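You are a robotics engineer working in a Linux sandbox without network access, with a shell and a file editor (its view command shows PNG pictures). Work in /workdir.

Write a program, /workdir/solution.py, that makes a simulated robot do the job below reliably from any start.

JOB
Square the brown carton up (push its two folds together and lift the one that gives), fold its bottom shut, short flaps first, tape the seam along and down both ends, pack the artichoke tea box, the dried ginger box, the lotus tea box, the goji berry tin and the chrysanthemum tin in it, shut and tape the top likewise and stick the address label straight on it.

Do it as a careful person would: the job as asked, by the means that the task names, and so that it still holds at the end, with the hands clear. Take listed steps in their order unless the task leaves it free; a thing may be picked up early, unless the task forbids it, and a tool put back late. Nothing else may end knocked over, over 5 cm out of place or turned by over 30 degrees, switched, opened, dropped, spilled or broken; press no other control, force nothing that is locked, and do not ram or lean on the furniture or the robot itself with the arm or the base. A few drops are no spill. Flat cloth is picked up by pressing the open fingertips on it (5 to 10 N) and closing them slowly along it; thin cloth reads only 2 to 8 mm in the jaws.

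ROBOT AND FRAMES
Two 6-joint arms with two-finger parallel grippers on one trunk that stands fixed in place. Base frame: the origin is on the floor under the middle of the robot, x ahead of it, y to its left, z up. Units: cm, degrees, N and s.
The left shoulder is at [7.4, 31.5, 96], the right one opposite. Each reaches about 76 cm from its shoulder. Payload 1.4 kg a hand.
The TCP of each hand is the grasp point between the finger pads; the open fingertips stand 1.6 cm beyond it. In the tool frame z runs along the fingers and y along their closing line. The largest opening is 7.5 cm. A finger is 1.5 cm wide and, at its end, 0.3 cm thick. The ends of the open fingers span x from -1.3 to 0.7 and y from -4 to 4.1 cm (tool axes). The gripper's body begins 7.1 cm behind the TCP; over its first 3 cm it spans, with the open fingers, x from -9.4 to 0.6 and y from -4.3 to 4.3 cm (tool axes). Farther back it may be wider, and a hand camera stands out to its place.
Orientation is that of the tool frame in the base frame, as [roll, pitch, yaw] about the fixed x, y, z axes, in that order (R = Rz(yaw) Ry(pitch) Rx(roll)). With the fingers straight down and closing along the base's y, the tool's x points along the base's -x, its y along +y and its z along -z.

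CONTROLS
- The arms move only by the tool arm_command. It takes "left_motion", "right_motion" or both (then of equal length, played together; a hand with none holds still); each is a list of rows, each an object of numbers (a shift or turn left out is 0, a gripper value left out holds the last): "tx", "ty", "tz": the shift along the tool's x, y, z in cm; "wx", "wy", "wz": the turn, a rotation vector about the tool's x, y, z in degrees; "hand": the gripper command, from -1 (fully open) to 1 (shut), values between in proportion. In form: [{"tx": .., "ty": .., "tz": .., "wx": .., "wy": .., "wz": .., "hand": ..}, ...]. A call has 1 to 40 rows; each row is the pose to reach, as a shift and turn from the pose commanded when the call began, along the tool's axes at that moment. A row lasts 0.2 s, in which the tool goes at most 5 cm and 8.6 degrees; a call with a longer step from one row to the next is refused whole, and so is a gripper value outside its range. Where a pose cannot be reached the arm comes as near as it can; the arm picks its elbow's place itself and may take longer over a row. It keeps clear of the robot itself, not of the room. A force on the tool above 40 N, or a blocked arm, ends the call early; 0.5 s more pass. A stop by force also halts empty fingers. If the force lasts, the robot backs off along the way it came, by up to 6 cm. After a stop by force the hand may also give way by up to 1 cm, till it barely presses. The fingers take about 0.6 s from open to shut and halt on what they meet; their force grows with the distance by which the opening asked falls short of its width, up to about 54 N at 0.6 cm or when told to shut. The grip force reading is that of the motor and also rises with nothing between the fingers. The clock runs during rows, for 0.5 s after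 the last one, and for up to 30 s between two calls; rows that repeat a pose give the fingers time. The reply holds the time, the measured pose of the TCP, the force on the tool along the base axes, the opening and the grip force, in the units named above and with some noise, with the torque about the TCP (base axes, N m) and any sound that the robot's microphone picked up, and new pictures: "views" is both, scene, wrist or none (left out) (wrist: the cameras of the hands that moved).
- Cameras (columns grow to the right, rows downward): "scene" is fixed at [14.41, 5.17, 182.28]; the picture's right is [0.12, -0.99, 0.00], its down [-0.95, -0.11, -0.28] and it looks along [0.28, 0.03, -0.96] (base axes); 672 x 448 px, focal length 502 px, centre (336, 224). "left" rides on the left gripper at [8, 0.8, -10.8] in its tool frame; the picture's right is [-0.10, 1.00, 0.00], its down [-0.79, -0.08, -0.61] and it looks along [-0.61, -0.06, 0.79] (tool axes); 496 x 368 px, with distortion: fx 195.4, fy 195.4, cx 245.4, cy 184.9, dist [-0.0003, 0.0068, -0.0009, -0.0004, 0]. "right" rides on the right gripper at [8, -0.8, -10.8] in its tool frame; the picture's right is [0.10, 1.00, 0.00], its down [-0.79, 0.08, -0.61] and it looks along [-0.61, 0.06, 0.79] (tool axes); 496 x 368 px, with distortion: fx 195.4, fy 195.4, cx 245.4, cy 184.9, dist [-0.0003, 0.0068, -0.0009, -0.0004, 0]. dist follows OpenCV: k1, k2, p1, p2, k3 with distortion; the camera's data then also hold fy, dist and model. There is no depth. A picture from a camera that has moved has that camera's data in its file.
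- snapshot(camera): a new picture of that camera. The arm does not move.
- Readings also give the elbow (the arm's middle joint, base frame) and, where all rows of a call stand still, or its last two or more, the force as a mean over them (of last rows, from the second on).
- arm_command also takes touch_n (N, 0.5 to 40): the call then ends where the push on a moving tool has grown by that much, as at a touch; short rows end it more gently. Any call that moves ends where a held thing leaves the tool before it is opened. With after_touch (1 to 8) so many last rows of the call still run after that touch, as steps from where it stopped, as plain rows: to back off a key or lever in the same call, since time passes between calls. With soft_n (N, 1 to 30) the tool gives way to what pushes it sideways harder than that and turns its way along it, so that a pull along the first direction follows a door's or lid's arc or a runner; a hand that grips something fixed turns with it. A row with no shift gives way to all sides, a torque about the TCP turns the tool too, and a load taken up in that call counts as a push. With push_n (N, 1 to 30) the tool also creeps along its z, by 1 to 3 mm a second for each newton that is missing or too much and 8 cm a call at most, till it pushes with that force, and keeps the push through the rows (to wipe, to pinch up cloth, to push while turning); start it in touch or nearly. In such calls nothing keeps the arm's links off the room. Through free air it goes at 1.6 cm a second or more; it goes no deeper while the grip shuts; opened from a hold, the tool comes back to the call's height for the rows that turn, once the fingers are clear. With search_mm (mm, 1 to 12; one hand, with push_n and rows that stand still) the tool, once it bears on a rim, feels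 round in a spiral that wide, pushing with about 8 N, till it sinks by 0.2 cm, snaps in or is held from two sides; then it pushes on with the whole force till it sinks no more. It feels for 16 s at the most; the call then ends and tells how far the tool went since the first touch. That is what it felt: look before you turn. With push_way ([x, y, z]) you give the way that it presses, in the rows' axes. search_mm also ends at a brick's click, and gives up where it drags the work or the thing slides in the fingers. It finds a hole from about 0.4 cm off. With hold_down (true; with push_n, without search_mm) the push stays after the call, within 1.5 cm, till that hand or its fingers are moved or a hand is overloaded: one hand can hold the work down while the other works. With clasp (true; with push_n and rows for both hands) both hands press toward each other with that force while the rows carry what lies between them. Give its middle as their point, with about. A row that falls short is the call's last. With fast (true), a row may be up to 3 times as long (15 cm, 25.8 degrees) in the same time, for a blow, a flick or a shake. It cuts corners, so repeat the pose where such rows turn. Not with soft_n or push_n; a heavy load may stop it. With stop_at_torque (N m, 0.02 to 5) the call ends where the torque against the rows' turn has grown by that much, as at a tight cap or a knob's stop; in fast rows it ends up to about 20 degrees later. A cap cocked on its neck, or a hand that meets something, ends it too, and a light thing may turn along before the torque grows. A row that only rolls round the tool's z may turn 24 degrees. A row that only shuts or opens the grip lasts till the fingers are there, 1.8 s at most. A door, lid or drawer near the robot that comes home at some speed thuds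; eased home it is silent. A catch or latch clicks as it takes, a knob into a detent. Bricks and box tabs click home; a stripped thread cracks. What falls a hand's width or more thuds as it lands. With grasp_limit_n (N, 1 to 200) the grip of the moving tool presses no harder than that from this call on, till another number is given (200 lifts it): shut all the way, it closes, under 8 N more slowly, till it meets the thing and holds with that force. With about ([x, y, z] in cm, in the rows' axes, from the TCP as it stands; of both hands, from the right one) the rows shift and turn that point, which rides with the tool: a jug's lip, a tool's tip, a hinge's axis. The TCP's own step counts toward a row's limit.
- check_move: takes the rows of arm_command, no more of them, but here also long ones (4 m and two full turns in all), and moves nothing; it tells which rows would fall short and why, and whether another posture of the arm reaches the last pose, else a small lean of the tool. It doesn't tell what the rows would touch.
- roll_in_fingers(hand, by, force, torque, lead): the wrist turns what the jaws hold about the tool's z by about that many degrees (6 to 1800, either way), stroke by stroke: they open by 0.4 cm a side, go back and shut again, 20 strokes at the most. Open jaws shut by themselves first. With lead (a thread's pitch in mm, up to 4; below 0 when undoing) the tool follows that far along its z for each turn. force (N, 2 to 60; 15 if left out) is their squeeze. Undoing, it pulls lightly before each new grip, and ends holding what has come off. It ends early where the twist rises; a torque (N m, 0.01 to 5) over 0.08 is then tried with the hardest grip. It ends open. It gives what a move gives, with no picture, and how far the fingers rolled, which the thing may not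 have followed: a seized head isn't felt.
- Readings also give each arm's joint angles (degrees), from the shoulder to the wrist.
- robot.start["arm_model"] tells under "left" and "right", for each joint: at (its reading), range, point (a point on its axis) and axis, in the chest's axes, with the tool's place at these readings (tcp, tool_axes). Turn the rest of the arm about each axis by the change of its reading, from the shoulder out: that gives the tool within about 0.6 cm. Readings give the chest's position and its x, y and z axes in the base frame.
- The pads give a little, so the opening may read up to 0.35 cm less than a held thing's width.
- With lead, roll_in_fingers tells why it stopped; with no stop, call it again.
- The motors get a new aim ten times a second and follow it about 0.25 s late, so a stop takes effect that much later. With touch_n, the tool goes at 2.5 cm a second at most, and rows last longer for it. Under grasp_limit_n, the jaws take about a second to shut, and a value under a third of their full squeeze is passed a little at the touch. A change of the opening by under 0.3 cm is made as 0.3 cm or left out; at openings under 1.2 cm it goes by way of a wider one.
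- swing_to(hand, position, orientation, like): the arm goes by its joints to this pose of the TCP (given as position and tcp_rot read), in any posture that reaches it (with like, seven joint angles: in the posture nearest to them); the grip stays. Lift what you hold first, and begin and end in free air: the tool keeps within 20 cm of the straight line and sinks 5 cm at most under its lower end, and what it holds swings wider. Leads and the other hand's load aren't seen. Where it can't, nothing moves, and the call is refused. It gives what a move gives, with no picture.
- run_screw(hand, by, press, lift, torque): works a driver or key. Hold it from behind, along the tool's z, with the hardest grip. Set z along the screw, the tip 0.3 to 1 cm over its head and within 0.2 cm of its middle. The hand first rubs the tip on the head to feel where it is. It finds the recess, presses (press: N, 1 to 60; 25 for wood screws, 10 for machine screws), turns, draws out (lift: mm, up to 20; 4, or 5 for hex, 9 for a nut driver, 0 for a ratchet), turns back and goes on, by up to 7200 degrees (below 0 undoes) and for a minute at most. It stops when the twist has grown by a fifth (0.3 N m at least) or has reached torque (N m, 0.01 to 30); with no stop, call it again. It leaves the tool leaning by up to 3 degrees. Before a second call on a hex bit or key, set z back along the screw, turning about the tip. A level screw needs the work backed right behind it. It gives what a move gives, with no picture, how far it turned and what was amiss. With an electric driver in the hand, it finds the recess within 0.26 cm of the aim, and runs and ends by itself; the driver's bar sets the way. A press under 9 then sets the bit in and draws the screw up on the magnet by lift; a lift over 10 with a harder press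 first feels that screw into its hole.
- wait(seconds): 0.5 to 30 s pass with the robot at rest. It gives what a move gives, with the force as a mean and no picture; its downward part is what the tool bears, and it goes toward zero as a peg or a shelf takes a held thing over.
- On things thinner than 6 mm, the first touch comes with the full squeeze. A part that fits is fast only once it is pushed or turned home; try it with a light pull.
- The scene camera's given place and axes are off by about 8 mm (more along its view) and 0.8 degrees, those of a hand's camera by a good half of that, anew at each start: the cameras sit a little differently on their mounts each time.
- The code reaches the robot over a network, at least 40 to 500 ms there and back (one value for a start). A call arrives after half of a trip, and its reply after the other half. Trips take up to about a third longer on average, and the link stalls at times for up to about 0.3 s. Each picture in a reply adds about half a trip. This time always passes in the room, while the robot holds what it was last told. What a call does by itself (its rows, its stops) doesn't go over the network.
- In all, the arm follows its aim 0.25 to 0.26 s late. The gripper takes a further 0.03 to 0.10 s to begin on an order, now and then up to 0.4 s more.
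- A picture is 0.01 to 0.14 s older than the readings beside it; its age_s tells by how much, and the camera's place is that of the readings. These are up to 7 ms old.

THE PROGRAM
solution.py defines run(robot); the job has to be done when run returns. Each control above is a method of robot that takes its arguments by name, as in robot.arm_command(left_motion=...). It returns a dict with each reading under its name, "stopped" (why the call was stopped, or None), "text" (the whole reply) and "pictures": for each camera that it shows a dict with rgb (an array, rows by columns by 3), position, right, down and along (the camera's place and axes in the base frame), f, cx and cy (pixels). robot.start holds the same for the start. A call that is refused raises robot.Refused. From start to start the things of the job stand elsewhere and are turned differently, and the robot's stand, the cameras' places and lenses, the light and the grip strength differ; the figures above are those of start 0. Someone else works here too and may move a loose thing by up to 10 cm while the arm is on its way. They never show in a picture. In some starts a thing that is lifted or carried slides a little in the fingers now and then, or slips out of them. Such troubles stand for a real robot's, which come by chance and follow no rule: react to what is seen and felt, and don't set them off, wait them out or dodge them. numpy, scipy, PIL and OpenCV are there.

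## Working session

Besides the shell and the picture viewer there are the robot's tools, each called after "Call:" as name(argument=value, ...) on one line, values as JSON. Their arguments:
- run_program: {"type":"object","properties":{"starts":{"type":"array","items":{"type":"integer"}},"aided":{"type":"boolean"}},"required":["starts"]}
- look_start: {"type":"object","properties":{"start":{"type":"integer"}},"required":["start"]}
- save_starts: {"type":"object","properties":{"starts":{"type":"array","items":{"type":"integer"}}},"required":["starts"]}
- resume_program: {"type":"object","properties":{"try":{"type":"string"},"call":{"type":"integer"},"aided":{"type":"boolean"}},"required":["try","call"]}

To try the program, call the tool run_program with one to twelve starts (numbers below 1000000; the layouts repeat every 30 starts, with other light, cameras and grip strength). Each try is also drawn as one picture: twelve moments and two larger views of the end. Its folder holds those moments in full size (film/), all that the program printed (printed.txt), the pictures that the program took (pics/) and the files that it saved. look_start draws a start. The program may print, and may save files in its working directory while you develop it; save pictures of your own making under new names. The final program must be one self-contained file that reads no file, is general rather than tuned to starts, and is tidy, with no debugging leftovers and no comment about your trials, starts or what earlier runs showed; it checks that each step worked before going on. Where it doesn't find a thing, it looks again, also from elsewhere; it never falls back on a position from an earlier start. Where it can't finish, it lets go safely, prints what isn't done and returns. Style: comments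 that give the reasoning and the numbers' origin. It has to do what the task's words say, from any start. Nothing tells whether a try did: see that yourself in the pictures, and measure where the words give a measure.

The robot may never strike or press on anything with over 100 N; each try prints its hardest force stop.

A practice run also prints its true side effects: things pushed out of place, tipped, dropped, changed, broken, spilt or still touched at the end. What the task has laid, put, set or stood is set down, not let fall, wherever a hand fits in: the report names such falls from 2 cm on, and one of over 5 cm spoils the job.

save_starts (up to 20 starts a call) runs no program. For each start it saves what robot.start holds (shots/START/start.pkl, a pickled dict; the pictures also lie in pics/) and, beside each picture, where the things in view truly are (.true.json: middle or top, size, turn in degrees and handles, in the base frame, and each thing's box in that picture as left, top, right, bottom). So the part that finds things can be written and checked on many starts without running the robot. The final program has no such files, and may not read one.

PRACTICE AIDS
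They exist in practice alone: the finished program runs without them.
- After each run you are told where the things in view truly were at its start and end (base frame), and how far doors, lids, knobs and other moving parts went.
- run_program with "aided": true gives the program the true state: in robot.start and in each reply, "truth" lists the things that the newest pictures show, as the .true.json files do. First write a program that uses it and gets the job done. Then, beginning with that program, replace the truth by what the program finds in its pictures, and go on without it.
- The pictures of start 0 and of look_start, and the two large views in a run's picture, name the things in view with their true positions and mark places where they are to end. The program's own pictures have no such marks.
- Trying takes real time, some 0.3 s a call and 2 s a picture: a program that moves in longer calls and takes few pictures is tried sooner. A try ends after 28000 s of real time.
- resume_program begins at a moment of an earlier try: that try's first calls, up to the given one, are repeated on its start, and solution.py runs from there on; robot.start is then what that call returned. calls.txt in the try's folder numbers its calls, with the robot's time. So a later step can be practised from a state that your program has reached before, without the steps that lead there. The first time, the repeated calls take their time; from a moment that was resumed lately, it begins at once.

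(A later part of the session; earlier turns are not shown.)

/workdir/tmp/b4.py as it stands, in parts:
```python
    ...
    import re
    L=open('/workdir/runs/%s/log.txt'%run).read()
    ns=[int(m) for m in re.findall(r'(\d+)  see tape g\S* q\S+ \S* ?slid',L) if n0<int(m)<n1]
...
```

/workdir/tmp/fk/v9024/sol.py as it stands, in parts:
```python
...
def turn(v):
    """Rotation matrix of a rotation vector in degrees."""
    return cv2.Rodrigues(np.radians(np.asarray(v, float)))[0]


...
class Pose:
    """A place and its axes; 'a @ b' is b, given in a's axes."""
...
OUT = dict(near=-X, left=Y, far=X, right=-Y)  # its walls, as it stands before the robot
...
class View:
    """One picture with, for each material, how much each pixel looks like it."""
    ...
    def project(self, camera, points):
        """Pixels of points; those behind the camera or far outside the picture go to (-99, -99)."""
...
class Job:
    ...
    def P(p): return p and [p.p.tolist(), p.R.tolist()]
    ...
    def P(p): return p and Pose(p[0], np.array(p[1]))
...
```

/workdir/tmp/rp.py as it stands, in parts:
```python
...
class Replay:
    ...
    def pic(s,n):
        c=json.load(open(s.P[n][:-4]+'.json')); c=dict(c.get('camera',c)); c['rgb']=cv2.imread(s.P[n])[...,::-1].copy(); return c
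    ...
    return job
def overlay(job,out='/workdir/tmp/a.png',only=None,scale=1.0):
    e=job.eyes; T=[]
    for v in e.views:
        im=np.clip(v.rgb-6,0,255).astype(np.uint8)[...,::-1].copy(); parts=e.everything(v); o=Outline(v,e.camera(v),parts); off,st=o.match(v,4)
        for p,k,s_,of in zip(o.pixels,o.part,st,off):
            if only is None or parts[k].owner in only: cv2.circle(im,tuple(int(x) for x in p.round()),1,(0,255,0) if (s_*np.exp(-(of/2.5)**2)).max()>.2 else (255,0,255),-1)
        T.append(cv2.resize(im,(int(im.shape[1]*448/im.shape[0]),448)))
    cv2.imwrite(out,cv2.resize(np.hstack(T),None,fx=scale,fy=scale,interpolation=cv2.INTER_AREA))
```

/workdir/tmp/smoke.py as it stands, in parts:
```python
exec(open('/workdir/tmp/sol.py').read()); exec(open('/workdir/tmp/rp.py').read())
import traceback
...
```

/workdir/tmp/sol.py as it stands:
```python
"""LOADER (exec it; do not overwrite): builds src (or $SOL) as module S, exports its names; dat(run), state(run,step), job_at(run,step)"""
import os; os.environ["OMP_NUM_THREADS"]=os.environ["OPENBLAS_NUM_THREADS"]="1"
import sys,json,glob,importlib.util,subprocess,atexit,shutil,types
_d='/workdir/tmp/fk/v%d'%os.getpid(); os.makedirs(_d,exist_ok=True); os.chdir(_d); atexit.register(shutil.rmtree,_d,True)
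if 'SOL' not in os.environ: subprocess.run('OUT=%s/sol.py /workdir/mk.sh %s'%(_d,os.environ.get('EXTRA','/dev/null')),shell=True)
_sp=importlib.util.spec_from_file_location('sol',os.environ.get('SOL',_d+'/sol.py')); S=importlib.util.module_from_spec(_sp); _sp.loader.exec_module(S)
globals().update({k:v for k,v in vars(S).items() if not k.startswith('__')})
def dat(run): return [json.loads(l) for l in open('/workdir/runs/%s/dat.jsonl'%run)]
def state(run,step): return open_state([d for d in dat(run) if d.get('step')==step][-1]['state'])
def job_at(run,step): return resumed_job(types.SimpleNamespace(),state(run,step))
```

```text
truly, at the start (base frame, cm): brown carton middle [44.3, 10.1, 74.2], turned -81.0 degrees; artichoke tea box middle [65.0, 41.5, 76.8], turned -90.0 degrees; brown carton inside top [39.9, 9.4, 81.8], turned -81.0 degrees; dried ginger box middle [57.6, 41.5, 76.8], turned -90.0 degrees; lotus tea box middle [50.2, 41.5, 76.8], turned -90.0 degrees; goji berry tin middle [62.8, 30.7, 76.8], turned -90.0 degrees; chrysanthemum tin middle [52.8, 30.7, 76.8], turned -90.0 degrees; address label middle [52.4, -26.5, 81.5], turned -69.0 degrees; brown carton back bottom flap middle [37.9, -6.1, 75.1], turned to 0.0 degrees (shut 90.0, open 0.0); red tape gun middle [39.3, 39.0, 76.9], turned -90.0 degrees; brown carton front bottom flap middle [35.5, 8.7, 74.2], turned to 0.0 degrees (shut 90.0, open 0.0); brown carton left bottom flap middle [35.4, 12.2, 74.8], turned to 0.0 degrees (shut 90.0, open 0.0); brown carton back wall middle [46.7, -4.7, 75.1], turned to 178.0 degrees (shut 90.0, open 0.0); brown carton left wall middle [43.8, 13.6, 74.8], turned to 2.0 degrees (shut 90.0, open 0.0); brown carton back top flap middle [55.5, -3.3, 75.1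], turned to 0.0 degrees (shut 90.0, open 0.0); brown carton front top flap middle [53.1, 11.5, 74.2], turned to 0.0 degrees (shut 90.0, open 0.0)
truly, at the end (base frame, cm): brown carton middle [36.9, -16.8, 79.2], turned -145.0 degrees; address label middle [34.6, -12.9, 84.5], turned -55.0 degrees; brown carton right top flap middle [26.8, -14.7, 83.9], turned to 89.9 degrees (shut 90.0, open 0.0); red tape gun middle [39.8, 39.5, 76.9], turned -89.0 degrees; brown carton front top flap middle [34.7, -13.7, 84.3], turned to 90.2 degrees (shut 90.0, open 0.0); brown carton right wall middle [23.5, -16.8, 79.2], turned to 91.9 degrees (shut 90.0, open 0.0); brown carton back top flap middle [30.8, -7.1, 84.3], turned to 90.2 degrees (shut 90.0, open 0.0); brown carton left top flap middle [38.7, -6.1, 83.9], turned to 89.9 degrees (shut 90.0, open 0.0); label feeder middle [54.8, -25.5, 77.7], turned -69.0 degrees; brown carton back wall middle [28.6, -3.9, 79.2], turned to 88.1 degrees (shut 90.0, open 0.0); brown carton left wall middle [41.9, -4.0, 79.2], turned to 91.9 degrees (shut 90.0, open 0.0); herb order board middle [57.8, 36.5, 74.4], turned -90.0 degrees
truly, parts that move: brown carton back bottom flap turns from 90 (shut) to 0 (open) degrees: 0 at the start, -20.7 to 90.3 on the way, 90 at the end; brown carton front bottom flap turns from 90 (shut) to 0 (open) degrees: 0 at the start, -0.4 to 90.3 on the way, 90 at the end; brown carton left bottom flap turns from 90 (shut) to 0 (open) degrees: 0 at the start, 0 to 123.9 on the way, 89.7 at the end; brown carton back wall turns from 90 (shut) to 0 (open) degrees: 178 at the start, 45 to 178 on the way, 88.1 at the end; brown carton left wall turns from 90 (shut) to 0 (open) degrees: 2 at the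 start, 2 to 106 on the way, 91.9 at the end; brown carton back top flap turns from 90 (shut) to 0 (open) degrees: 0 at the start, -0.4 to 90.3 on the way, 90.2 at the end; brown carton front top flap turns from 90 (shut) to 0 (open) degrees: 0 at the start, -16.9 to 90.3 on the way, 90.2 at the end; brown carton left top flap turns from 90 (shut) to 0 (open) degrees: 0 at the start, -2.2 to 127.1 on the way, 89.9 at the end

start 45: the program ran to its end; ended at 545 s after 329 calls; force stops 0; side effects: artichoke tea box was let fall 3 cm into its place; picture: runs/033_start45/film.png
truly, at the start (base frame, cm): brown carton middle [39.7, 0.4, 74.2], turned -84.0 degrees; artichoke tea box middle [60.0, 31.5, 76.8], turned -90.0 degrees; brown carton inside top [35.2, -0.1, 81.8], turned -84.0 degrees; dried ginger box middle [52.6, 31.5, 76.8], turned -90.0 degrees; lotus tea box middle [45.2, 31.5, 76.8], turned -90.0 degrees; goji berry tin middle [57.8, 20.7, 76.8], turned -90.0 degrees; chrysanthemum tin middle [47.8, 20.7, 76.8], turned -90.0 degrees; address label middle [47.9, -36.7, 81.5], turned -66.0 degrees; label feeder middle [50.2, -35.7, 77.7], turned -66.0 degrees; brown carton right bottom flap middle [33.2, -18.9, 74.4], turned to -0.0 degrees (shut 90.0, open 0.0); brown carton back bottom flap middle [32.4, -15.5, 75.1], turned to 0.0 degrees (shut 90.0, open 0.0); brown carton right wall middle [41.6, -18.1, 74.4], turned to 2.0 degrees (shut 90.0, open 0.0); red tape gun middle [34.4, 29.2, 76.9], turned -90.0 degrees; brown carton back wall middle [41.3, -14.5, 75.1], turned to 178.0 degrees (shut 90.0, open 0.0); brown carton back top flap middle [50.1, -13.6, 75.1], turned to 0.0 degrees (shut 90.0, open 0.0); water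 cooler cool paddle middle [59.4, 59.5, 80.1], turned to -0.0 degrees (shut 0.0, open 22.0)
truly, at the end (base frame, cm): brown carton middle [46.0, -0.3, 79.2], turned -125.0 degrees; artichoke tea box middle [59.4, 32.0, 76.8], turned -113.0 degrees; brown carton inside top [39.7, 4.0, 74.8], turned -125.0 degrees; dried ginger box middle [40.1, -3.5, 76.7], turned 52.0 degrees; lotus tea box middle [45.9, 7.2, 76.7], turned 56.0 degrees; goji berry tin middle [33.6, 0.0, 76.7], turned -147.0 degrees; chrysanthemum tin middle [36.9, 5.1, 76.4], turned 173.0 degrees; address label middle [47.9, -36.7, 81.5], turned -66.0 degrees; herb order board middle [52.8, 26.5, 74.4], turned -90.0 degrees; orange baby t-shirt middle [75.0, 33.7, 77.2], its own corners (two of the hem, then the upper outer ends) [[69.8, 30.3, 74.2], [73.5, 32.3, 74.2], [83.1, 28.7, 74.6], [71.3, 42.7, 74.1]], the middle of its top edge [83.0, 38.5, 74.7], 25% lying open; brown carton left top flap middle [45.9, 13.2, 87.7], turned to -1.2 degrees (shut 90.0, open 0.0); brown carton left wall middle [45.9, 13.1, 79.2], turned to 88.8 degrees (shut 90.0, open 0.0); red tape gun middle [34.6, 29.5, 76.9], turned -93.0 degrees; brown carton left bottom flap middle [43.8, 10.0, 74.6], turned to 89.9 degrees (shut 90.0, open 0.0); label feeder middle [50.2, -35.7, 77.7], turned -66.0 degrees; brown carton right top flap middle [33.2, -5.3, 87.7], turned to 0.0 degrees (shut 90.0, open 0.0)
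truly, parts that move: brown carton right bottom flap turns from 90 (shut) to 0 (open) degrees: -0 at the start, -2.4 to 130.7 on the way, 89.9 at the end; brown carton back bottom flap turns from 90 (shut) to 0 (open) degrees: 0 at the start, -20.6 to 90.3 on the way, 90.2 at the end; brown carton right wall turns from 90 (shut) to 0 (open) degrees: 2 at the start, 2 to 135 on the way, 88.8 at the end; brown carton back wall turns from 90 (shut) to 0 (open) degrees: 178 at the start, 45 to 178 on the way, 91.2 at the end; brown carton back top flap turns from 90 (shut) to 0 (open) degrees: 0 at the start, -0.6 to 3.5 on the way, -0.6 at the end; water cooler cool paddle turns from 0 (shut) to 22 (open) degrees: -0 at the start, -0 to -0 on the way, -0 at the end; brown carton left wall turns from 90 (shut) to 0 (open) degrees: 2 at the start, 2 to 115.9 on the way, 88.8 at the end; brown carton left top flap turns from 90 (shut) to 0 (open) degrees: 0 at the start, -1.3 to 1.6 on the way, -1.2 at the end

start 52: the program ran to its end; ended at 681 s after 288 calls; force stops 0; side effects: hp box back bottom is still touched; hp gun is still touched; picture: runs/033_start52/film.png
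truly, at the start (base frame, cm): brown carton middle [41.8, 11.0, 74.2], turned -90.0 degrees; artichoke tea box middle [60.0, 41.5, 76.8], turned -90.0 degrees; brown carton inside top [37.3, 11.0, 81.8], turned -90.0 degrees; dried ginger box middle [52.6, 41.5, 76.8], turned -90.0 degrees; lotus tea box middle [45.2, 41.5, 76.8], turned -90.0 degrees; goji berry tin middle [57.8, 30.7, 76.8], turned -90.0 degrees; chrysanthemum tin middle [47.8, 30.7, 76.8], turned -90.0 degrees; address label middle [52.7, -21.5, 81.5], turned -90.0 degrees; label feeder middle [55.3, -21.5, 77.7], turned -90.0 degrees; red tape gun middle [34.3, 39.0, 76.9], turned -90.0 degrees; brown carton right bottom flap middle [33.3, -7.5, 74.4], turned to -0.0 degrees (shut 90.0, open 0.0); brown carton right wall middle [41.8, -7.5, 74.4], turned to 2.0 degrees (shut 90.0, open 0.0); brown carton back bottom flap middle [32.9, -4.0, 75.1], turned to 0.0 degrees (shut 90.0, open 0.0); brown carton back wall middle [41.8, -4.0, 75.1], turned to 178.0 degrees (shut 90.0, open 0.0); water cooler cool paddle middle [59.4, 69.5, 80.1], turned to -0.0 degrees (shut 0.0, open 22.0); brown carton back top flap middle [50.7, -4.0, 75.1], turned to 0.0 degrees (shut 90.0, open 0.0)
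truly, at the end (base frame, cm): brown carton middle [35.5, 4.8, 86.7], turned -116.0 degrees; artichoke tea box middle [60.0, 41.5, 76.8], turned -90.0 degrees; brown carton inside top [42.4, 1.4, 91.1], turned -116.0 degrees; dried ginger box middle [52.6, 41.5, 76.8], turned -90.0 degrees; lotus tea box middle [45.2, 41.5, 76.8], turned -90.0 degrees; goji berry tin middle [57.8, 30.7, 76.8], turned -90.0 degrees; chrysanthemum tin middle [47.8, 30.7, 76.8], turned -90.0 degrees; address label middle [52.7, -21.5, 81.5], turned -90.0 degrees; red tape gun middle [33.2, -17.6, 101.6], turned 51.0 degrees; brown carton right bottom flap middle [39.2, -5.6, 91.3], turned to 89.8 degrees (shut 90.0, open 0.0); brown carton right wall middle [37.4, -8.9, 86.6], turned to 87.4 degrees (shut 90.0, open 0.0); brown carton back bottom flap middle [45.6, -0.8, 91.7], turned to 90.1 degrees (shut 90.0, open 0.0); brown carton back wall middle [49.0, -2.5, 86.6], turned to 92.6 degrees (shut 90.0, open 0.0); brown carton front bottom flap middle [38.9, 3.1, 91.7], turned to 90.0 degrees (shut 90.0, open 0.0); brown carton right top flap middle [37.4, -8.9, 78.2], turned to 0.0 degrees (shut 90.0, open 0.0); brown carton back top flap middle [48.9, -2.4, 77.8], turned to 1.7 degrees (shut 90.0, open 0.0)
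truly, parts that move: brown carton right bottom flap turns from 90 (shut) to 0 (open) degrees: -0 at the start, -0 to 129.4 on the way, 89.8 at the end; brown carton right wall turns from 90 (shut) to 0 (open) degrees: 2 at the start, 2 to 135 on the way, 87.4 at the end; brown carton back bottom flap turns from 90 (shut) to 0 (open) degrees: 0 at the start, -21.1 to 90.2 on the way, 90.1 at the end; brown carton back wall turns from 90 (shut) to 0 (open) degrees: 178 at the start, 45 to 178 on the way, 92.6 at the end; water cooler cool paddle turns from 0 (shut) to 22 (open) degrees: -0 at the start, -0 to -0 on the way, -0 at the end; brown carton back top flap turns from 90 (shut) to 0 (open) degrees: 0 at the start, -0.2 to 4.5 on the way, 1.7 at the end; brown carton left bottom flap turns from 90 (shut) to 0 (open) degrees: 0 at the start, 0 to 127 on the way, 89.8 at the end; brown carton left wall turns from 90 (shut) to 0 (open) degrees: 2 at the start, 2 to 125.4 on the way, 87.4 at the end

start 53: the program ran to its end; ended at 480 s after 293 calls; force stops 0; side effects: none; picture: runs/033_start53/film.png
truly, at the start (base frame, cm): brown carton middle [41.0, -0.1, 74.2], turned -75.0 degrees; artichoke tea box middle [60.0, 30.3, 76.8], turned -90.0 degrees; brown carton inside top [36.7, -1.3, 81.8], turned -75.0 degrees; dried ginger box middle [52.6, 30.4, 76.8], turned -90.0 degrees; lotus tea box middle [45.2, 30.4, 76.8], turned -90.0 degrees; goji berry tin middle [57.8, 19.6, 76.8], turned -90.0 degrees; chrysanthemum tin middle [47.8, 19.6, 76.8], turned -90.0 degrees; address label middle [51.3, -31.3, 81.5], turned -85.0 degrees; brown carton right bottom flap middle [37.6, -20.2, 74.4], turned to -0.0 degrees (shut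 90.0, open 0.0); label feeder middle [53.9, -31.1, 77.7], turned -85.0 degrees; brown carton back bottom flap middle [36.3, -16.9, 75.1], turned to 0.0 degrees (shut 90.0, open 0.0); red tape gun middle [34.3, 29.0, 76.9], turned -90.0 degrees; brown carton back wall middle [44.9, -14.6, 75.1], turned to 178.0 degrees (shut 90.0, open 0.0); brown carton back top flap middle [53.5, -12.2, 75.1], turned to 0.0 degrees (shut 90.0, open 0.0); water cooler cool paddle middle [59.4, 59.5, 80.1], turned to -0.0 degrees (shut 0.0, open 22.0); brown carton front bottom flap middle [32.4, -2.4, 74.2], turned to 0.0 degrees (shut 90.0, open 0.0)
truly, at the end (base frame, cm): brown carton middle [53.9, 2.7, 86.6], turned 178.0 degrees; artichoke tea box middle [60.0, 30.4, 76.8], turned -91.0 degrees; brown carton inside top [53.7, -4.9, 91.1], turned 178.0 degrees; dried ginger box middle [52.6, 30.4, 76.8], turned -91.0 degrees; lotus tea box middle [45.2, 30.5, 76.8], turned -91.0 degrees; goji berry tin middle [57.7, 19.6, 76.8], turned -91.0 degrees; chrysanthemum tin middle [47.7, 19.7, 76.8], turned -91.0 degrees; address label middle [51.3, -31.3, 81.5], turned -85.0 degrees; brown carton front top flap middle [53.9, 2.7, 77.8], turned to 0.1 degrees (shut 90.0, open 0.0); brown carton right wall middle [42.4, -4.6, 86.6], turned to 89.0 degrees (shut 90.0, open 0.0); brown carton front bottom flap middle [53.8, -1.1, 91.7], turned to 90.2 degrees (shut 90.0, open 0.0); brown carton right bottom flap middle [46.2, -4.8, 91.3], turned to 89.9 degrees (shut 90.0, open 0.0); brown carton right top flap middle [42.4, -4.6, 78.2], turned to -0.0 degrees (shut 90.0, open 0.0); brown carton back bottom flap middle [53.3, -8.8, 91.7], turned to 90.2 degrees (shut 90.0, open 0.0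); brown carton left bottom flap middle [60.9, -5.1, 91.3], turned to 89.9 degrees (shut 90.0, open 0.0); herb order board middle [52.8, 25.4, 74.4], turned -91.0 degrees
truly, parts that move: brown carton right bottom flap turns from 90 (shut) to 0 (open) degrees: -0 at the start, -0.7 to 132.6 on the way, 89.9 at the end; brown carton back bottom flap turns from 90 (shut) to 0 (open) degrees: 0 at the start, -20.2 to 90.3 on the way, 90.2 at the end; brown carton back wall turns from 90 (shut) to 0 (open) degrees: 178 at the start, 45 to 178 on the way, 91 at the end; brown carton back top flap turns from 90 (shut) to 0 (open) degrees: 0 at the start, -0.5 to 3.8 on the way, 0.2 at the end; water cooler cool paddle turns from 0 (shut) to 22 (open) degrees: -0 at the start, -0 to -0 on the way, -0 at the end; brown carton front bottom flap turns from 90 (shut) to 0 (open) degrees: 0 at the start, -0.8 to 90.3 on the way, 90.2 at the end; brown carton left wall turns from 90 (shut) to 0 (open) degrees: 2 at the start, 2 to 116.3 on the way, 89 at the end; brown carton left top flap turns from 90 (shut) to 0 (open) degrees: 0 at the start, 0 to 2.7 on the way, 1.5 at the end

start 54: the program ran to its end; ended at 576 s after 301 calls; force stops 0; side effects: none; picture: runs/033_start54/film.png
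truly, at the start (base frame, cm): brown carton middle [41.0, 0.7, 74.2], turned -94.0 degrees; artichoke tea box middle [64.9, 40.9, 76.8], turned -90.0 degrees; brown carton inside top [36.6, 0.9, 81.8], turned -94.0 degrees; dried ginger box middle [57.5, 40.9, 76.8], turned -90.0 degrees; lotus tea box middle [50.1, 40.9, 76.8], turned -90.0 degrees; goji berry tin middle [62.7, 30.1, 76.8], turned -90.0 degrees; chrysanthemum tin middle [52.7, 30.1, 76.8], turned -90.0 degrees; address label middle [54.9, -32.1, 81.5], turned -94.0 degrees; brown carton right bottom flap middle [31.3, -17.3, 74.4], turned to -0.0 degrees (shut 90.0, open 0.0); brown carton right wall middle [39.8, -17.8, 74.4], turned to 2.0 degrees (shut 90.0, open 0.0); brown carton back bottom flap middle [31.2, -13.7, 75.1], turned to 0.0 degrees (shut 90.0, open 0.0); brown carton back wall middle [40.0, -14.3, 75.1], turned to 178.0 degrees (shut 90.0, open 0.0); label feeder middle [57.5, -32.2, 77.7], turned -94.0 degrees; brown carton back top flap middle [48.9, -14.9, 75.1], turned to 0.0 degrees (shut 90.0, open 0.0); red tape gun middle [39.3, 29.0, 76.9], turned -90.0 degrees
truly, at the end (base frame, cm): brown carton middle [35.3, 4.7, 86.6], turned -116.0 degrees; artichoke tea box middle [64.9, 40.9, 76.8], turned -90.0 degrees; dried ginger box middle [57.5, 40.9, 76.8], turned -90.0 degrees; lotus tea box middle [50.1, 40.9, 76.8], turned -90.0 degrees; goji berry tin middle [62.7, 30.1, 76.8], turned -90.0 degrees; chrysanthemum tin middle [52.7, 30.1, 76.8], turned -90.0 degrees; address label middle [54.9, -32.1, 81.5], turned -94.0 degrees; brown carton right wall middle [37.2, -8.8, 86.6], turned to 88.8 degrees (shut 90.0, open 0.0); brown carton right bottom flap middle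 [38.9, -5.4, 91.3], turned to 89.9 degrees (shut 90.0, open 0.0); brown carton back bottom flap middle [45.5, -0.6, 91.7], turned to 90.2 degrees (shut 90.0, open 0.0); brown carton left wall middle [47.1, 11.3, 86.6], turned to 88.8 degrees (shut 90.0, open 0.0); brown carton back wall middle [48.9, -2.3, 86.6], turned to 91.2 degrees (shut 90.0, open 0.0); brown carton right top flap middle [37.2, -8.8, 78.2], turned to 0.0 degrees (shut 90.0, open 0.0); brown carton front bottom flap middle [38.7, 3.1, 91.7], turned to 90.1 degrees (shut 90.0, open 0.0); brown carton left bottom flap middle [45.3, 7.9, 91.3], turned to 89.9 degrees (shut 90.0, open 0.0); brown carton left top flap middle [47.0, 11.2, 78.2], turned to 1.2 degrees (shut 90.0, open 0.0)
truly, parts that move: brown carton right bottom flap turns from 90 (shut) to 0 (open) degrees: -0 at the start, -0.2 to 133.4 on the way, 89.9 at the end; brown carton right wall turns from 90 (shut) to 0 (open) degrees: 2 at the start, 2 to 135 on the way, 88.8 at the end; brown carton back bottom flap turns from 90 (shut) to 0 (open) degrees: 0 at the start, -21 to 90.3 on the way, 90.2 at the end; brown carton back wall turns from 90 (shut) to 0 (open) degrees: 178 at the start, 45 to 178 on the way, 91.2 at the end; brown carton back top flap turns from 90 (shut) to 0 (open) degrees: 0 at the start, -0.2 to 4.5 on the way, 0.2 at the end; brown carton right top flap turns from 90 (shut) to 0 (open) degrees: -0 at the start, -0 to -0 on the way, 0 at the end; water cooler cool paddle turns from 0 (shut) to 22 (open) degrees: -0 at the start, -0 to -0 on the way, -0 at the end; brown carton left wall turns from 90 (shut) to 0 (open) degrees: 2 at the start, 2 to 118.8 on the way, 88.8 at the end

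start 32: the program ran to its end; ended at 654 s after 299 calls; force stops 1, the hardest at 40 N; side effects: none; picture: runs/033_start32/film.png
truly, at the start (base frame, cm): brown carton middle [41.8, 1.0, 74.2], turned -90.0 degrees; artichoke tea box middle [49.6, 37.0, 76.8], turned -5.0 degrees; brown carton inside top [37.3, 1.0, 81.8], turned -90.0 degrees; dried ginger box middle [49.0, 29.6, 76.8], turned -5.0 degrees; lotus tea box middle [48.4, 22.2, 76.8], turned -5.0 degrees; goji berry tin middle [60.2, 33.9, 76.8], turned -5.0 degrees; chrysanthemum tin middle [59.4, 23.9, 76.8], turned -5.0 degrees; address label middle [52.7, -31.5, 81.5], turned -90.0 degrees; brown carton right bottom flap middle [33.3, -17.5, 74.4], turned to -0.0 degrees (shut 90.0, open 0.0); label feeder middle [55.3, -31.5, 77.7], turned -90.0 degrees; water cooler cool paddle middle [59.4, 59.5, 80.1], turned to -0.0 degrees (shut 0.0, open 22.0); brown carton right wall middle [41.8, -17.5, 74.4], turned to 2.0 degrees (shut 90.0, open 0.0); red tape gun middle [34.3, 29.0, 76.9], turned -90.0 degrees; brown carton back bottom flap middle [32.9, -14.0, 75.1], turned to 0.0 degrees (shut 90.0, open 0.0); brown carton back wall middle [41.8, -14.0, 75.1], turned to 178.0 degrees (shut 90.0, open 0.0); brown carton back top flap middle [50.7, -14.0, 75.1], turned to 0.0 degrees (shut 90.0, open 0.0)
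truly, at the end (base frame, cm): brown carton middle [36.3, 4.8, 86.6], turned -118.0 degrees; artichoke tea box middle [49.6, 37.0, 76.8], turned -5.0 degrees; brown carton inside top [43.0, 1.1, 91.1], turned -118.0 degrees; dried ginger box middle [49.0, 29.6, 76.8], turned -5.0 degrees; lotus tea box middle [48.4, 22.2, 76.8], turned -5.0 degrees; goji berry tin middle [60.2, 33.9, 76.8], turned -5.0 degrees; chrysanthemum tin middle [59.4, 23.9, 76.8], turned -5.0 degrees; address label middle [52.7, -31.5, 81.5], turned -90.0 degrees; brown carton right wall middle [37.6, -9.0, 86.6], turned to 87.4 degrees (shut 90.0, open 0.0); brown carton right bottom flap middle [39.5, -5.7, 91.3], turned to 89.9 degrees (shut 90.0, open 0.0); brown carton back bottom flap middle [46.1, -1.3, 91.7], turned to 90.2 degrees (shut 90.0, open 0.0); brown carton back wall middle [49.5, -3.1, 86.6], turned to 92.6 degrees (shut 90.0, open 0.0); brown carton right top flap middle [37.5, -9.0, 78.2], turned to 0.0 degrees (shut 90.0, open 0.0); brown carton front bottom flap middle [39.6, 2.9, 91.7], turned to 90.2 degrees (shut 90.0, open 0.0); brown carton left wall middle [48.2, 10.7, 86.6], turned to 87.4 degrees (shut 90.0, open 0.0); brown carton left bottom flap middle [46.2, 7.4, 91.3], turned to 89.9 degrees (shut 90.0, open 0.0)
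truly, parts that move: brown carton right bottom flap turns from 90 (shut) to 0 (open) degrees: -0 at the start, -0 to 129.4 on the way, 89.9 at the end; water cooler cool paddle turns from 0 (shut) to 22 (open) degrees: -0 at the start, -0 to -0 on the way, -0 at the end; brown carton right wall turns from 90 (shut) to 0 (open) degrees: 2 at the start, 2 to 135 on the way, 87.4 at the end; brown carton back bottom flap turns from 90 (shut) to 0 (open) degrees: 0 at the start, -22.1 to 90.3 on the way, 90.2 at the end; brown carton back wall turns from 90 (shut) to 0 (open) degrees: 178 at the start, 45 to 178 on the way, 92.6 at the end; brown carton back top flap turns from 90 (shut) to 0 (open) degrees: 0 at the start, 0 to 1.3 on the way, 0.6 at the end; brown carton left bottom flap turns from 90 (shut) to 0 (open) degrees: 0 at the start, 0 to 135.7 on the way, 89.9 at the end; brown carton left wall turns from 90 (shut) to 0 (open) degrees: 2 at the start, 2 to 124.5 on the way, 87.4 at the end

start 47: the program ran to its end; ended at 493 s after 314 calls; force stops 0; side effects: hp gun is still touched; picture: runs/033_start47/film.png
truly, at the start (base frame, cm): brown carton middle [41.7, -3.0, 74.2], turned -88.0 degrees; artichoke tea box middle [60.0, 26.5, 76.8], turned -90.0 degrees; brown carton inside top [37.3, -3.2, 81.8], turned -88.0 degrees; dried ginger box middle [52.6, 26.5, 76.8], turned -90.0 degrees; lotus tea box middle [45.2, 26.5, 76.8], turned -90.0 degrees; goji berry tin middle [57.8, 15.7, 76.8], turned -90.0 degrees; chrysanthemum tin middle [47.8, 15.7, 76.8], turned -90.0 degrees; address label middle [45.3, -36.8, 81.5], turned -85.0 degrees; label feeder middle [47.9, -36.6, 77.7], turned -85.0 degrees; brown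 carton right bottom flap middle [34.0, -21.9, 74.4], turned to -0.0 degrees (shut 90.0, open 0.0); red tape gun middle [34.3, 25.3, 76.9], turned -90.0 degrees; brown carton back bottom flap middle [33.5, -18.4, 75.1], turned to 0.0 degrees (shut 90.0, open 0.0); brown carton back wall middle [42.3, -18.0, 75.1], turned to 178.0 degrees (shut 90.0, open 0.0); water cooler cool paddle middle [59.3, 54.5, 80.1], turned to -0.0 degrees (shut 0.0, open 22.0); brown carton back top flap middle [51.2, -17.7, 75.1], turned to 0.0 degrees (shut 90.0, open 0.0)
truly, at the end (base frame, cm): brown carton middle [37.4, 0.7, 86.6], turned -117.0 degrees; brown carton inside top [44.2, -2.8, 91.1], turned -117.0 degrees; dried ginger box middle [52.6, 26.5, 76.8], turned -90.0 degrees; lotus tea box middle [45.2, 26.5, 76.8], turned -90.0 degrees; chrysanthemum tin middle [47.8, 15.7, 76.8], turned -90.0 degrees; address label middle [45.3, -36.8, 81.5], turned -85.0 degrees; red tape gun middle [35.0, -3.4, 114.6], turned 174.0 degrees; brown carton right bottom flap middle [40.9, -9.6, 91.3], turned to 90.0 degrees (shut 90.0, open 0.0); brown carton right wall middle [39.1, -13.0, 86.6], turned to 88.2 degrees (shut 90.0, open 0.0); brown carton back bottom flap middle [47.5, -5.0, 91.7], turned to 90.3 degrees (shut 90.0, open 0.0); brown carton back wall middle [50.9, -6.7, 86.6], turned to 91.8 degrees (shut 90.0, open 0.0); brown carton front bottom flap middle [40.8, -1.0, 91.7], turned to 90.3 degrees (shut 90.0, open 0.0); brown carton right top flap middle [39.0, -12.9, 78.2], turned to -0.0 degrees (shut 90.0, open 0.0); brown carton back top flap middle [50.8, -6.7, 77.8], turned to 1.1 degrees (shut 90.0, open 0.0); label feeder middle [47.9, -36.6, 77.7], turned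 -85.0 degrees; brown carton front top flap middle [37.5, 0.7, 77.8], turned to 1.4 degrees (shut 90.0, open 0.0)
truly, parts that move: brown carton right bottom flap turns from 90 (shut) to 0 (open) degrees: -0 at the start, -0 to 130.3 on the way, 90 at the end; brown carton back bottom flap turns from 90 (shut) to 0 (open) degrees: 0 at the start, -20.4 to 90.3 on the way, 90.3 at the end; brown carton back wall turns from 90 (shut) to 0 (open) degrees: 178 at the start, 45 to 178 on the way, 91.8 at the end; water cooler cool paddle turns from 0 (shut) to 22 (open) degrees: -0 at the start, -0 to -0 on the way, -0 at the end; brown carton back top flap turns from 90 (shut) to 0 (open) degrees: 0 at the start, -0.3 to 4 on the way, 1.1 at the end; brown carton right wall turns from 90 (shut) to 0 (open) degrees: 2 at the start, 2 to 135 on the way, 88.2 at the end; brown carton left wall turns from 90 (shut) to 0 (open) degrees: 2 at the start, 2 to 135 on the way, 88.2 at the end; brown carton left top flap turns from 90 (shut) to 0 (open) degrees: 0 at the start, 0 to 2.5 on the way, 1.4 at the end

start 37: the program ran to its end; ended at 466 s after 299 calls; force stops 0; side effects: hp gun is still touched; picture: runs/033_start37/film.png
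truly, at the start (base frame, cm): brown carton middle [31.1, 0.5, 74.2], turned -84.0 degrees; artichoke tea box middle [55.0, 31.5, 76.8], turned -90.0 degrees; brown carton inside top [26.6, 0.0, 81.8], turned -84.0 degrees; dried ginger box middle [47.6, 31.5, 76.8], turned -90.0 degrees; lotus tea box middle [40.2, 31.5, 76.8], turned -90.0 degrees; goji berry tin middle [52.8, 20.7, 76.8], turned -90.0 degrees; chrysanthemum tin middle [42.8, 20.7, 76.8], turned -90.0 degrees; address label middle [41.8, -35.3, 81.5], turned -66.0 degrees; brown carton front bottom flap middle [22.2, -0.5, 74.2], turned to 0.0 degrees (shut 90.0, open 0.0); brown carton back bottom flap middle [23.8, -15.4, 75.1], turned to 0.0 degrees (shut 90.0, open 0.0); brown carton left bottom flap middle [22.3, 3.1, 74.8], turned to 0.0 degrees (shut 90.0, open 0.0); brown carton back wall middle [32.7, -14.4, 75.1], turned to 178.0 degrees (shut 90.0, open 0.0); brown carton left wall middle [30.7, 4.0, 74.8], turned to 2.0 degrees (shut 90.0, open 0.0); brown carton front top flap middle [39.9, 1.4, 74.2], turned to 0.0 degrees (shut 90.0, open 0.0); brown carton left top flap middle [39.1, 4.9, 74.8], turned to 0.0 degrees (shut 90.0, open 0.0); brown carton back top flap middle [41.5, -13.5, 75.1], turned to 0.0 degrees (shut 90.0, open 0.0)
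truly, at the end (base frame, cm): brown carton middle [33.1, 1.4, 86.6], turned -107.0 degrees; artichoke tea box middle [55.0, 31.5, 76.8], turned -90.0 degrees; brown carton inside top [40.4, -0.8, 91.1], turned -107.0 degrees; dried ginger box middle [47.6, 31.5, 76.8], turned -90.0 degrees; lotus tea box middle [40.2, 31.5, 76.8], turned -90.0 degrees; goji berry tin middle [52.8, 20.7, 76.8], turned -90.0 degrees; chrysanthemum tin middle [42.8, 20.7, 76.8], turned -90.0 degrees; address label middle [41.8, -35.3, 81.5], turned -66.0 degrees; red tape gun middle [31.5, -3.2, 111.3], turned -176.0 degrees; brown carton right bottom flap middle [38.4, -8.2, 91.3], turned to 89.9 degrees (shut 90.0, open 0.0); brown carton right wall middle [37.1, -11.8, 86.6], turned to 87.4 degrees (shut 90.0, open 0.0); brown carton back bottom flap middle [43.9, -2.5, 91.7], turned to 90.2 degrees (shut 90.0, open 0.0); brown carton back wall middle [47.6, -3.6, 86.6], turned to 92.6 degrees (shut 90.0, open 0.0); brown carton front bottom flap middle [36.7, 0.3, 91.7], turned to 90.2 degrees (shut 90.0, open 0.0); brown carton right top flap middle [37.1, -11.8, 78.2], turned to -0.0 degrees (shut 90.0, open 0.0); brown carton left bottom flap middle [42.3, 6.0, 91.3], turned to 89.9 degrees (shut 90.0, open 0.0)
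truly, parts that move: brown carton front bottom flap turns from 90 (shut) to 0 (open) degrees: 0 at the start, 0 to 90.3 on the way, 90.2 at the end; brown carton back bottom flap turns from 90 (shut) to 0 (open) degrees: 0 at the start, -20.1 to 90.3 on the way, 90.2 at the end; brown carton left bottom flap turns from 90 (shut) to 0 (open) degrees: 0 at the start, 0 to 128.8 on the way, 89.9 at the end; brown carton back wall turns from 90 (shut) to 0 (open) degrees: 178 at the start, 45 to 178 on the way, 92.6 at the end; brown carton left wall turns from 90 (shut) to 0 (open) degrees: 2 at the start, 2 to 135 on the way, 87.4 at the end; brown carton front top flap turns from 90 (shut) to 0 (open) degrees: 0 at the start, 0 to 4.3 on the way, 2 at the end; brown carton left top flap turns from 90 (shut) to 0 (open) degrees: 0 at the start, 0 to 5.1 on the way, 1.2 at the end; brown carton back top flap turns from 90 (shut) to 0 (open) degrees: 0 at the start, -0.2 to 1.2 on the way, 1.2 at the end

start 48: the program ran to its end; ended at 799 s after 429 calls; force stops 0; side effects: none; picture: runs/033_start48/film.png
truly, at the start (base frame, cm): brown carton middle [48.4, -0.9, 74.2], turned -85.0 degrees; artichoke tea box middle [70.0, 31.5, 76.8], turned -90.0 degrees; brown carton inside top [44.0, -1.3, 81.8], turned -85.0 degrees; dried ginger box middle [62.6, 31.5, 76.8], turned -90.0 degrees; lotus tea box middle [55.2, 31.5, 76.8], turned -90.0 degrees; goji berry tin middle [67.8, 20.7, 76.8], turned -90.0 degrees; chrysanthemum tin middle [57.8, 20.7, 76.8], turned -90.0 degrees; address label middle [56.6, -35.2, 81.5], turned -116.0 degrees; red tape gun middle [44.3, 29.0, 76.9], turned -90.0 degrees; brown carton left bottom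 flap middle [39.7, 1.8, 74.8], turned to 0.0 degrees (shut 90.0, open 0.0); brown carton left wall middle [48.1, 2.6, 74.8], turned to 2.0 degrees (shut 90.0, open 0.0); brown carton front bottom flap middle [39.6, -1.7, 74.2], turned to 0.0 degrees (shut 90.0, open 0.0); brown carton right bottom flap middle [41.6, -20.1, 74.4], turned to -0.0 degrees (shut 90.0, open 0.0); brown carton back bottom flap middle [40.9, -16.6, 75.1], turned to 0.0 degrees (shut 90.0, open 0.0); label feeder middle [58.9, -36.3, 77.7], turned -116.0 degrees; brown carton left top flap middle [56.6, 3.3, 74.8], turned to 0.0 degrees (shut 90.0, open 0.0)
truly, at the end (base frame, cm): brown carton middle [50.8, -2.0, 79.2], turned -128.0 degrees; artichoke tea box middle [70.0, 31.5, 76.8], turned -90.0 degrees; brown carton inside top [44.7, 2.7, 74.8], turned -128.0 degrees; dried ginger box middle [62.6, 31.5, 76.8], turned -90.0 degrees; lotus tea box middle [51.0, 5.3, 76.7], turned 53.0 degrees; goji berry tin middle [67.8, 20.7, 76.8], turned -90.0 degrees; chrysanthemum tin middle [41.8, 3.8, 76.4], turned 44.0 degrees; address label middle [56.6, -35.2, 81.5], turned -116.0 degrees; red tape gun middle [44.0, 29.8, 76.9], turned -92.0 degrees; brown carton right top flap middle [37.8, -6.3, 87.7], turned to 0.0 degrees (shut 90.0, open 0.0); brown carton back top flap middle [38.4, 7.1, 88.1], turned to 0.0 degrees (shut 90.0, open 0.0); brown carton left top flap middle [51.4, 11.4, 87.7], turned to 0.9 degrees (shut 90.0, open 0.0); brown carton right wall middle [37.8, -6.3, 79.2], turned to 88.6 degrees (shut 90.0, open 0.0); brown carton back wall middle [38.4, 7.1, 79.2], turned to 91.4 degrees (shut 90.0, open 0.0); label feeder middle [58.9, -36.3, 77.7], turned -116.0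 degrees; brown carton left wall middle [51.4, 11.5, 79.2], turned to 88.6 degrees (shut 90.0, open 0.0)
truly, parts that move: brown carton left bottom flap turns from 90 (shut) to 0 (open) degrees: 0 at the start, 0 to 127.1 on the way, 89.9 at the end; brown carton left wall turns from 90 (shut) to 0 (open) degrees: 2 at the start, 2 to 94.7 on the way, 88.6 at the end; brown carton front bottom flap turns from 90 (shut) to 0 (open) degrees: 0 at the start, -0.2 to 90.3 on the way, 90.2 at the end; brown carton right bottom flap turns from 90 (shut) to 0 (open) degrees: -0 at the start, -0.2 to 132.8 on the way, 89.9 at the end; brown carton back bottom flap turns from 90 (shut) to 0 (open) degrees: 0 at the start, -22 to 90.3 on the way, 90.2 at the end; brown carton left top flap turns from 90 (shut) to 0 (open) degrees: 0 at the start, 0 to 1 on the way, 0.9 at the end; brown carton back wall turns from 90 (shut) to 0 (open) degrees: 178 at the start, 45.2 to 178 on the way, 91.4 at the end; brown carton back top flap turns from 90 (shut) to 0 (open) degrees: 0 at the start, 0 to 1.5 on the way, 0 at the end
```

```bash
cd /workdir; cat tr.sh lg.sh; for d in runs/033_*; do echo "## ${d#runs/033_}: $(grep -h '^TROUBLE\|^GAVE\|Error\|^== end' $d/log.txt | cut -c1-70 | sed 's/TROUBLE //' | tr '\n' ';' | cut -c1-420) | $(grep '^==' $d/log.txt | tail -1 | cut -c1-30)"; done
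```

```text
#!/bin/bash
# tr.sh RUN : steps and troubles of each start
for d in runs/$1_start*; do echo -n "${d##*start}: "; grep -E "^== |TROUBLE|GAVE|Error|tape ok|^variant|label off" $d/log.txt | sed -E 's/^== ([0-9]+|end)[^:]*: call ([0-9]+), clock ([0-9]+).*/[\1 c\2 t\3]/; s/TROUBLE /!/; s/the //g; s/^variant //' | tr '\n' ' ' | sed 's/\[0 c1 t[0-9]*\] \[1 c[0-9]* t[0-9]*\] //'; echo; done
#!/bin/bash
# lg.sh run from-regex to-regex [width]
sed -n "/$2/,/${3:-ZZZZ}/p" runs/$1/log.txt | grep -v 'moved (-\?0.[0-2] -\?0.[0-2] -\?0.[0-9])' | sed 's/ hand out of reach, approached as far as the arm can: row [0-9]*//; s/ C([^)]*)//; s/ t90//; s/ z86.6//; s/\([ (-]\)0\./\1./g; s/-\.0/0/g; s/ w\(1\.[01]\|\.27\|3.16\|2.18\)[0-9]*//g' | cut -c1-${4:-170}
## start32: the tape does not cover the seam and both ends;the tape does not cover the seam and both ends;the tape does not cover the seam and both ends;the tape does not cover the seam and both ends;GAVE UP the tape does not cover the seam and both ends clock 647; | == 4 taping the bottom: call 1
## start33: the carton is not as expected;cannot find the carton;cannot find the carton;cannot find the carton;GAVE UP cannot find the carton clock 396; | == 4 taping the bottom: call 1
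## start35: the tape does not cover the seam and both ends;the carton has moved;the carton has moved;the carton has moved;the carton has moved;GAVE UP the carton has moved clock 1115; | == 11 smoothing the label: cal
## start36: an arm cannot get where it has to go;an arm cannot get where it has to go;an arm cannot get where it has to go;an arm cannot get where it has to go;GAVE UP an arm cannot get where it has to go clock 459; | == 4 taping the bottom: call 1
## start37: the tape gun was held up;an arm cannot get where it has to go;the tape gun was held up;an arm cannot get where it has to go;GAVE UP an arm cannot get where it has to go clock 465; | == 4 taping the bottom: call 1
## start41: the tape does not cover the seam and both ends;the carton has moved;the carton has moved;the carton has moved;the carton has moved;GAVE UP the carton has moved clock 954; | == 11 smoothing the label: cal
## start45: the lotus tea box has slipped out;the lotus tea box has slipped out;the lotus tea box has slipped out;the artichoke tea box has slipped out;GAVE UP the artichoke tea box has slipped out clock 545; | == 7 packing: call 190, clock 
## start47: the tape gun was held up;an arm cannot get where it has to go;an arm cannot get where it has to go;an arm cannot get where it has to go;GAVE UP an arm cannot get where it has to go clock 492; | == 4 taping the bottom: call 1
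## start48: the chrysanthemum tin has slipped out;the dried ginger box does not stay in place;the dried ginger box does not stay in place;the dried ginger box does not stay in place;GAVE UP the dried ginger box does not stay in place clock 795; | == 7 packing: call 191, clock 
## start52: the tape does not cover the seam and both ends;the tape does not cover the seam and both ends;the tape does not cover the seam and both ends;the tape gun was held up;GAVE UP the tape gun was held up clock 680; | == 4 taping the bottom: call 1
## start53: the tape does not cover the seam and both ends;the carton is not as expected;an arm cannot get where it has to go;an arm cannot get where it has to go;GAVE UP an arm cannot get where it has to go clock 480; | == 4 taping the bottom: call 1
## start54: the tape does not cover the seam and both ends;the tape does not cover the seam and both ends;the tape does not cover the seam and both ends;the tape does not cover the seam and both ends;GAVE UP the tape does not cover the seam and both ends clock 571; | == 4 taping the bottom: call 1
```

```bash
cd /workdir; for s in 32 54; do echo "#### $s"; ./lg.sh 033_start$s "^== 4" "TROUBLE" 190; done; for s in 33 35 41 45 48 52 53; do echo "$s: $(grep '^tape ' runs/033_start$s/log.txt | tr '\n' ';')"; done
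```

```text
#### 32
== 4 taping the bottom: call 116, clock 221, cpu 41.5
119  see tape g q0.96/174  (28.8 15.6 76.9 -88.7) D(.6 -.7 .0 -1.3)
120 round |l(0 .0 .1) w4.98 |r(.2 .1 .3) w3.19 D(.6 -.6 -.9)  tape gun
122  see tape g q0.91/160  (28.8 15.6 76.9 -88.5) D(.6 -.7 .0 -1.5)
128  see carton q0.84/201  (43.6 1.9 -30.9) sh88 f[90,90,90,90] D(.8 -.5 -2.1) 
130  see tape g q0.74/94  slid(0 .0 0 .6 0 .7)
   >> 131  heard: rip
131 roller |l(-.1 .1 -.1) |r(.1 .0 .3) w3.19 D(.7 -.5 -2.1)  (-.1 2.2 1.8)
   >> 132  heard: rip, rip, snap
136  see carton q0.82/193 0/4 (43.7 1.9 -31.8) sh88 f[90,90,90,90] D(.7 -.7 -1.2) 
140  see carton q0.83/187  (43.6 2.0 -32.0) sh88 f[90,90,90,90] D(.8 -.7 -1.0) 
142  see tape g q0.76/84  slid(-.1 .1 .2 1.0 -.2 .5)
   >> 144  heard: rip, rip
146 roller |l(.1 -.2 .4) |r(.0 0 -.1) D(.8 -.7 -.9)  (.3 -10.7 1.8)
   >> 147  heard: rip, rip, rip, rip
147 top |l(-.1 .4 -.3) |r(.0 0 -.1) D(.8 -.7 -.9)  (0 9.0 1.1)
   >> 148  heard: rip
   >> 149  heard: snap
149 taped |l(.3 0 .8) |r(.0 0 -.1) D(.8 -.7 -.9) 
157  see tape g q0.94/182  (29.8 15.7 76.9 -88.2) D(.6 -.7 .0 -1.8)
place view ease 3.2
place view ease 4.4
161  see carton q0.77/412 1/4 (43.7 2.0 -31.6) sh88 f[90,90,90,90] D(.8 -.8 -1.4) 
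tape 9999999998799999999999 000000 999999
TROUBLE the tape does not cover the seam and both ends
#### 54
== 4 taping the bottom: call 120, clock 200, cpu 49.5
123  see tape g q0.96/153  (34.0 14.4 76.9 -90.5) D(.4 .5 .0 .5)
124 round |l(.0 .0 .3) w4.99 |r(.2 .3 .4) w3.20 D(.1 .8 .8)  tape gun
126  see tape g q0.87/128  (33.9 14.4 76.9 -90.8) D(.5 .5 .0 .8)
132  see carton q0.82/275  (44.5 .8 -41.1) sh89 f[90,90,90,90] D(.0 .8 1.1) 
134  see tape g q0.64/105  slid(.3 -.1 -.1 -.3 -1.2 .5)
   >> 135  heard: rip
135 roller |l(-.2 .1 -.6) |r(.2 .3 .4) w3.20 D(.0 .8 1.1)  (-.5 2.2 1.4)
   >> 136  heard: rip, rip, snap
140  see carton q0.81/228 1/4 (44.6 .7 -41.0) sh89 f[90,90,90,90] D(.0 .9 1.0) 
144  see carton q0.79/283  (44.6 .7 -40.6) sh89 f[90,90,90,90] D(.0 .8 .6) 
146  see tape g q0.74/103  slid(.3 -.1 .1 -.7 -.6 .8)
   >> 148  heard: rip, rip
150 roller |l(.0 -.1 0) |r(.1 0 -.3) D(.0 .8 .6)  (.1 -10.4 1.4)
   >> 151  heard: rip, rip, rip, rip
151 top |l(.0 .2 .3) |r(.1 0 -.3) D(.0 .8 .6)  (.4 8.8 1.3)
   >> 152  heard: rip, snap, rip, snap
153 taped |l(.2 .2 .6) |r(.0 -.1 -.3) D(-.6 .3 4.6) 
161  see tape g q0.97/151  (34.4 13.7 76.9 -87.9) D(.5 .5 .0 .9)
place view ease 6.8
place view ease 4.3
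165  see carton q0.70/334 1/4 (43.8 .9 -36.8) sh88 f[90,90,90,90] D(.2 .8 .8) 
tape 0??????????000???????? 022022 999999
TROUBLE the tape does not cover the seam and both ends
33: 
35: tape 9887887777888877777777 999999 999999;tape 8898878889988877677889 860540 999999;tape 9998877777898887777767 990970 999999;tape 8889888887887887877887 999899 999999;
41: tape 9999999999999999999999 679044 999999;tape 9999999999999999999999 999999 999999;tape 9999999999999999999999 999989 999999;
45: tape 9999998878899999999888 999999 999999;
48: tape 9999999999999999999999 999999 999999;
52: tape 9999989989899999999999 330500 999999;tape 8999999999999999999998 990850 999999;tape 8899999998899999999999 900900 999999;tape 9999999998999999998999 920900 999999;tape 9999999999999999999999 920910 999999;tape 9999999999999999999999 900900 999999;
53: tape 9999999999999999999999 099099 999999;tape 9999999999999999999999 099099 999999;
```

```bash
cd /workdir; cat > tmp/tails.py <<'E'
"""tails.py RUN s:k ... : crops of the end wall (env SIDE) at the k-th tape check"""
exec(open('/workdir/tmp/sol.py').read()); exec(open('/workdir/tmp/rp.py').read())
import re; side=os.environ.get('SIDE','left'); T=[]
for a in sys.argv[2:]:
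    s,k=a.split(':'); R='%s_start%s'%(sys.argv[1],s); L=open('/workdir/runs/%s/log.txt'%R).read().split('\n')
    i=[i for i,l in enumerate(L) if l.startswith('tape ')][int(k)]; n=int(L[i-1].split()[0]); r=Replay(R,0,1e9)
    m=n-(1 if side=='left' else 0); c=r.pic(m); v=View(side,c); ex=[d for d in dat(R) if d.get('pic') and d['n']==m][0]['expect']
    top=ex['flaps'][4]>45 and ex['flaps'][0]>45 and all(f>45 for f in ex['flaps']); P=Pose(ex['p'],turn(ex['yaw']*Z))@Pose(Z*(10.3 if top else 17.7))
    q=v.project(v.read,(P@(OUT[side]*11.3-3*Z))[None])[0].astype(int)
    im=np.pad(c['rgb'][...,::-1],((150,150),(150,150),(0,0)))[q[1]+50:q[1]+250,q[0]+50:q[0]+250][::-1,::-1]
    im=cv2.resize(im,(300,300),interpolation=cv2.INTER_CUBIC); cv2.putText(im,a,(5,20),0,.7,(255,255,0),2); T.append(im)
while len(T)%4: T.append(0*T[0])
cv2.imwrite('/workdir/tmp/a.png',np.vstack([np.hstack(T[i:i+4]) for i in range(0,len(T),4)]))
E
python3 tmp/tails.py 033 32:0 54:0 35:0 35:1 41:0 41:1 45:0 48:0 52:0 52:1 53:0 32:1; grep -n "TAPE_LEFT =" -A3 old/src_031/f_poses.py | cut -c1-200; grep -h "^tape " runs/031_*/log.txt | cut -c28- | tr '\n' ';'
```

```text
102:TAPE_LEFT = [(END + 0.9, TOP, 54, 0, 0), (END + 0.9, -1, LEAN - 8, 0, 0), (END, -1.2, LEAN - 4, -4.5, 0), (END, 0.5 - TAIL, LEAN, -4.5, 1),
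103-             (END + 2.5, 0.5 - TAIL, LEAN, 0, 0)]
104-
105-
 011011 000000;; 000000 000000;; 998999 999999;; 001000 000000;; 100000 000000;; 133114 000000;; 000000 000000;; 112111 000000;; 000000 000000;; 890791 878988;; 999999 999999;; ?11121 000000;; 154244 000000;; 000000 799899;; 855997 356466;; 000000 000000;; 195494 877766;;
```

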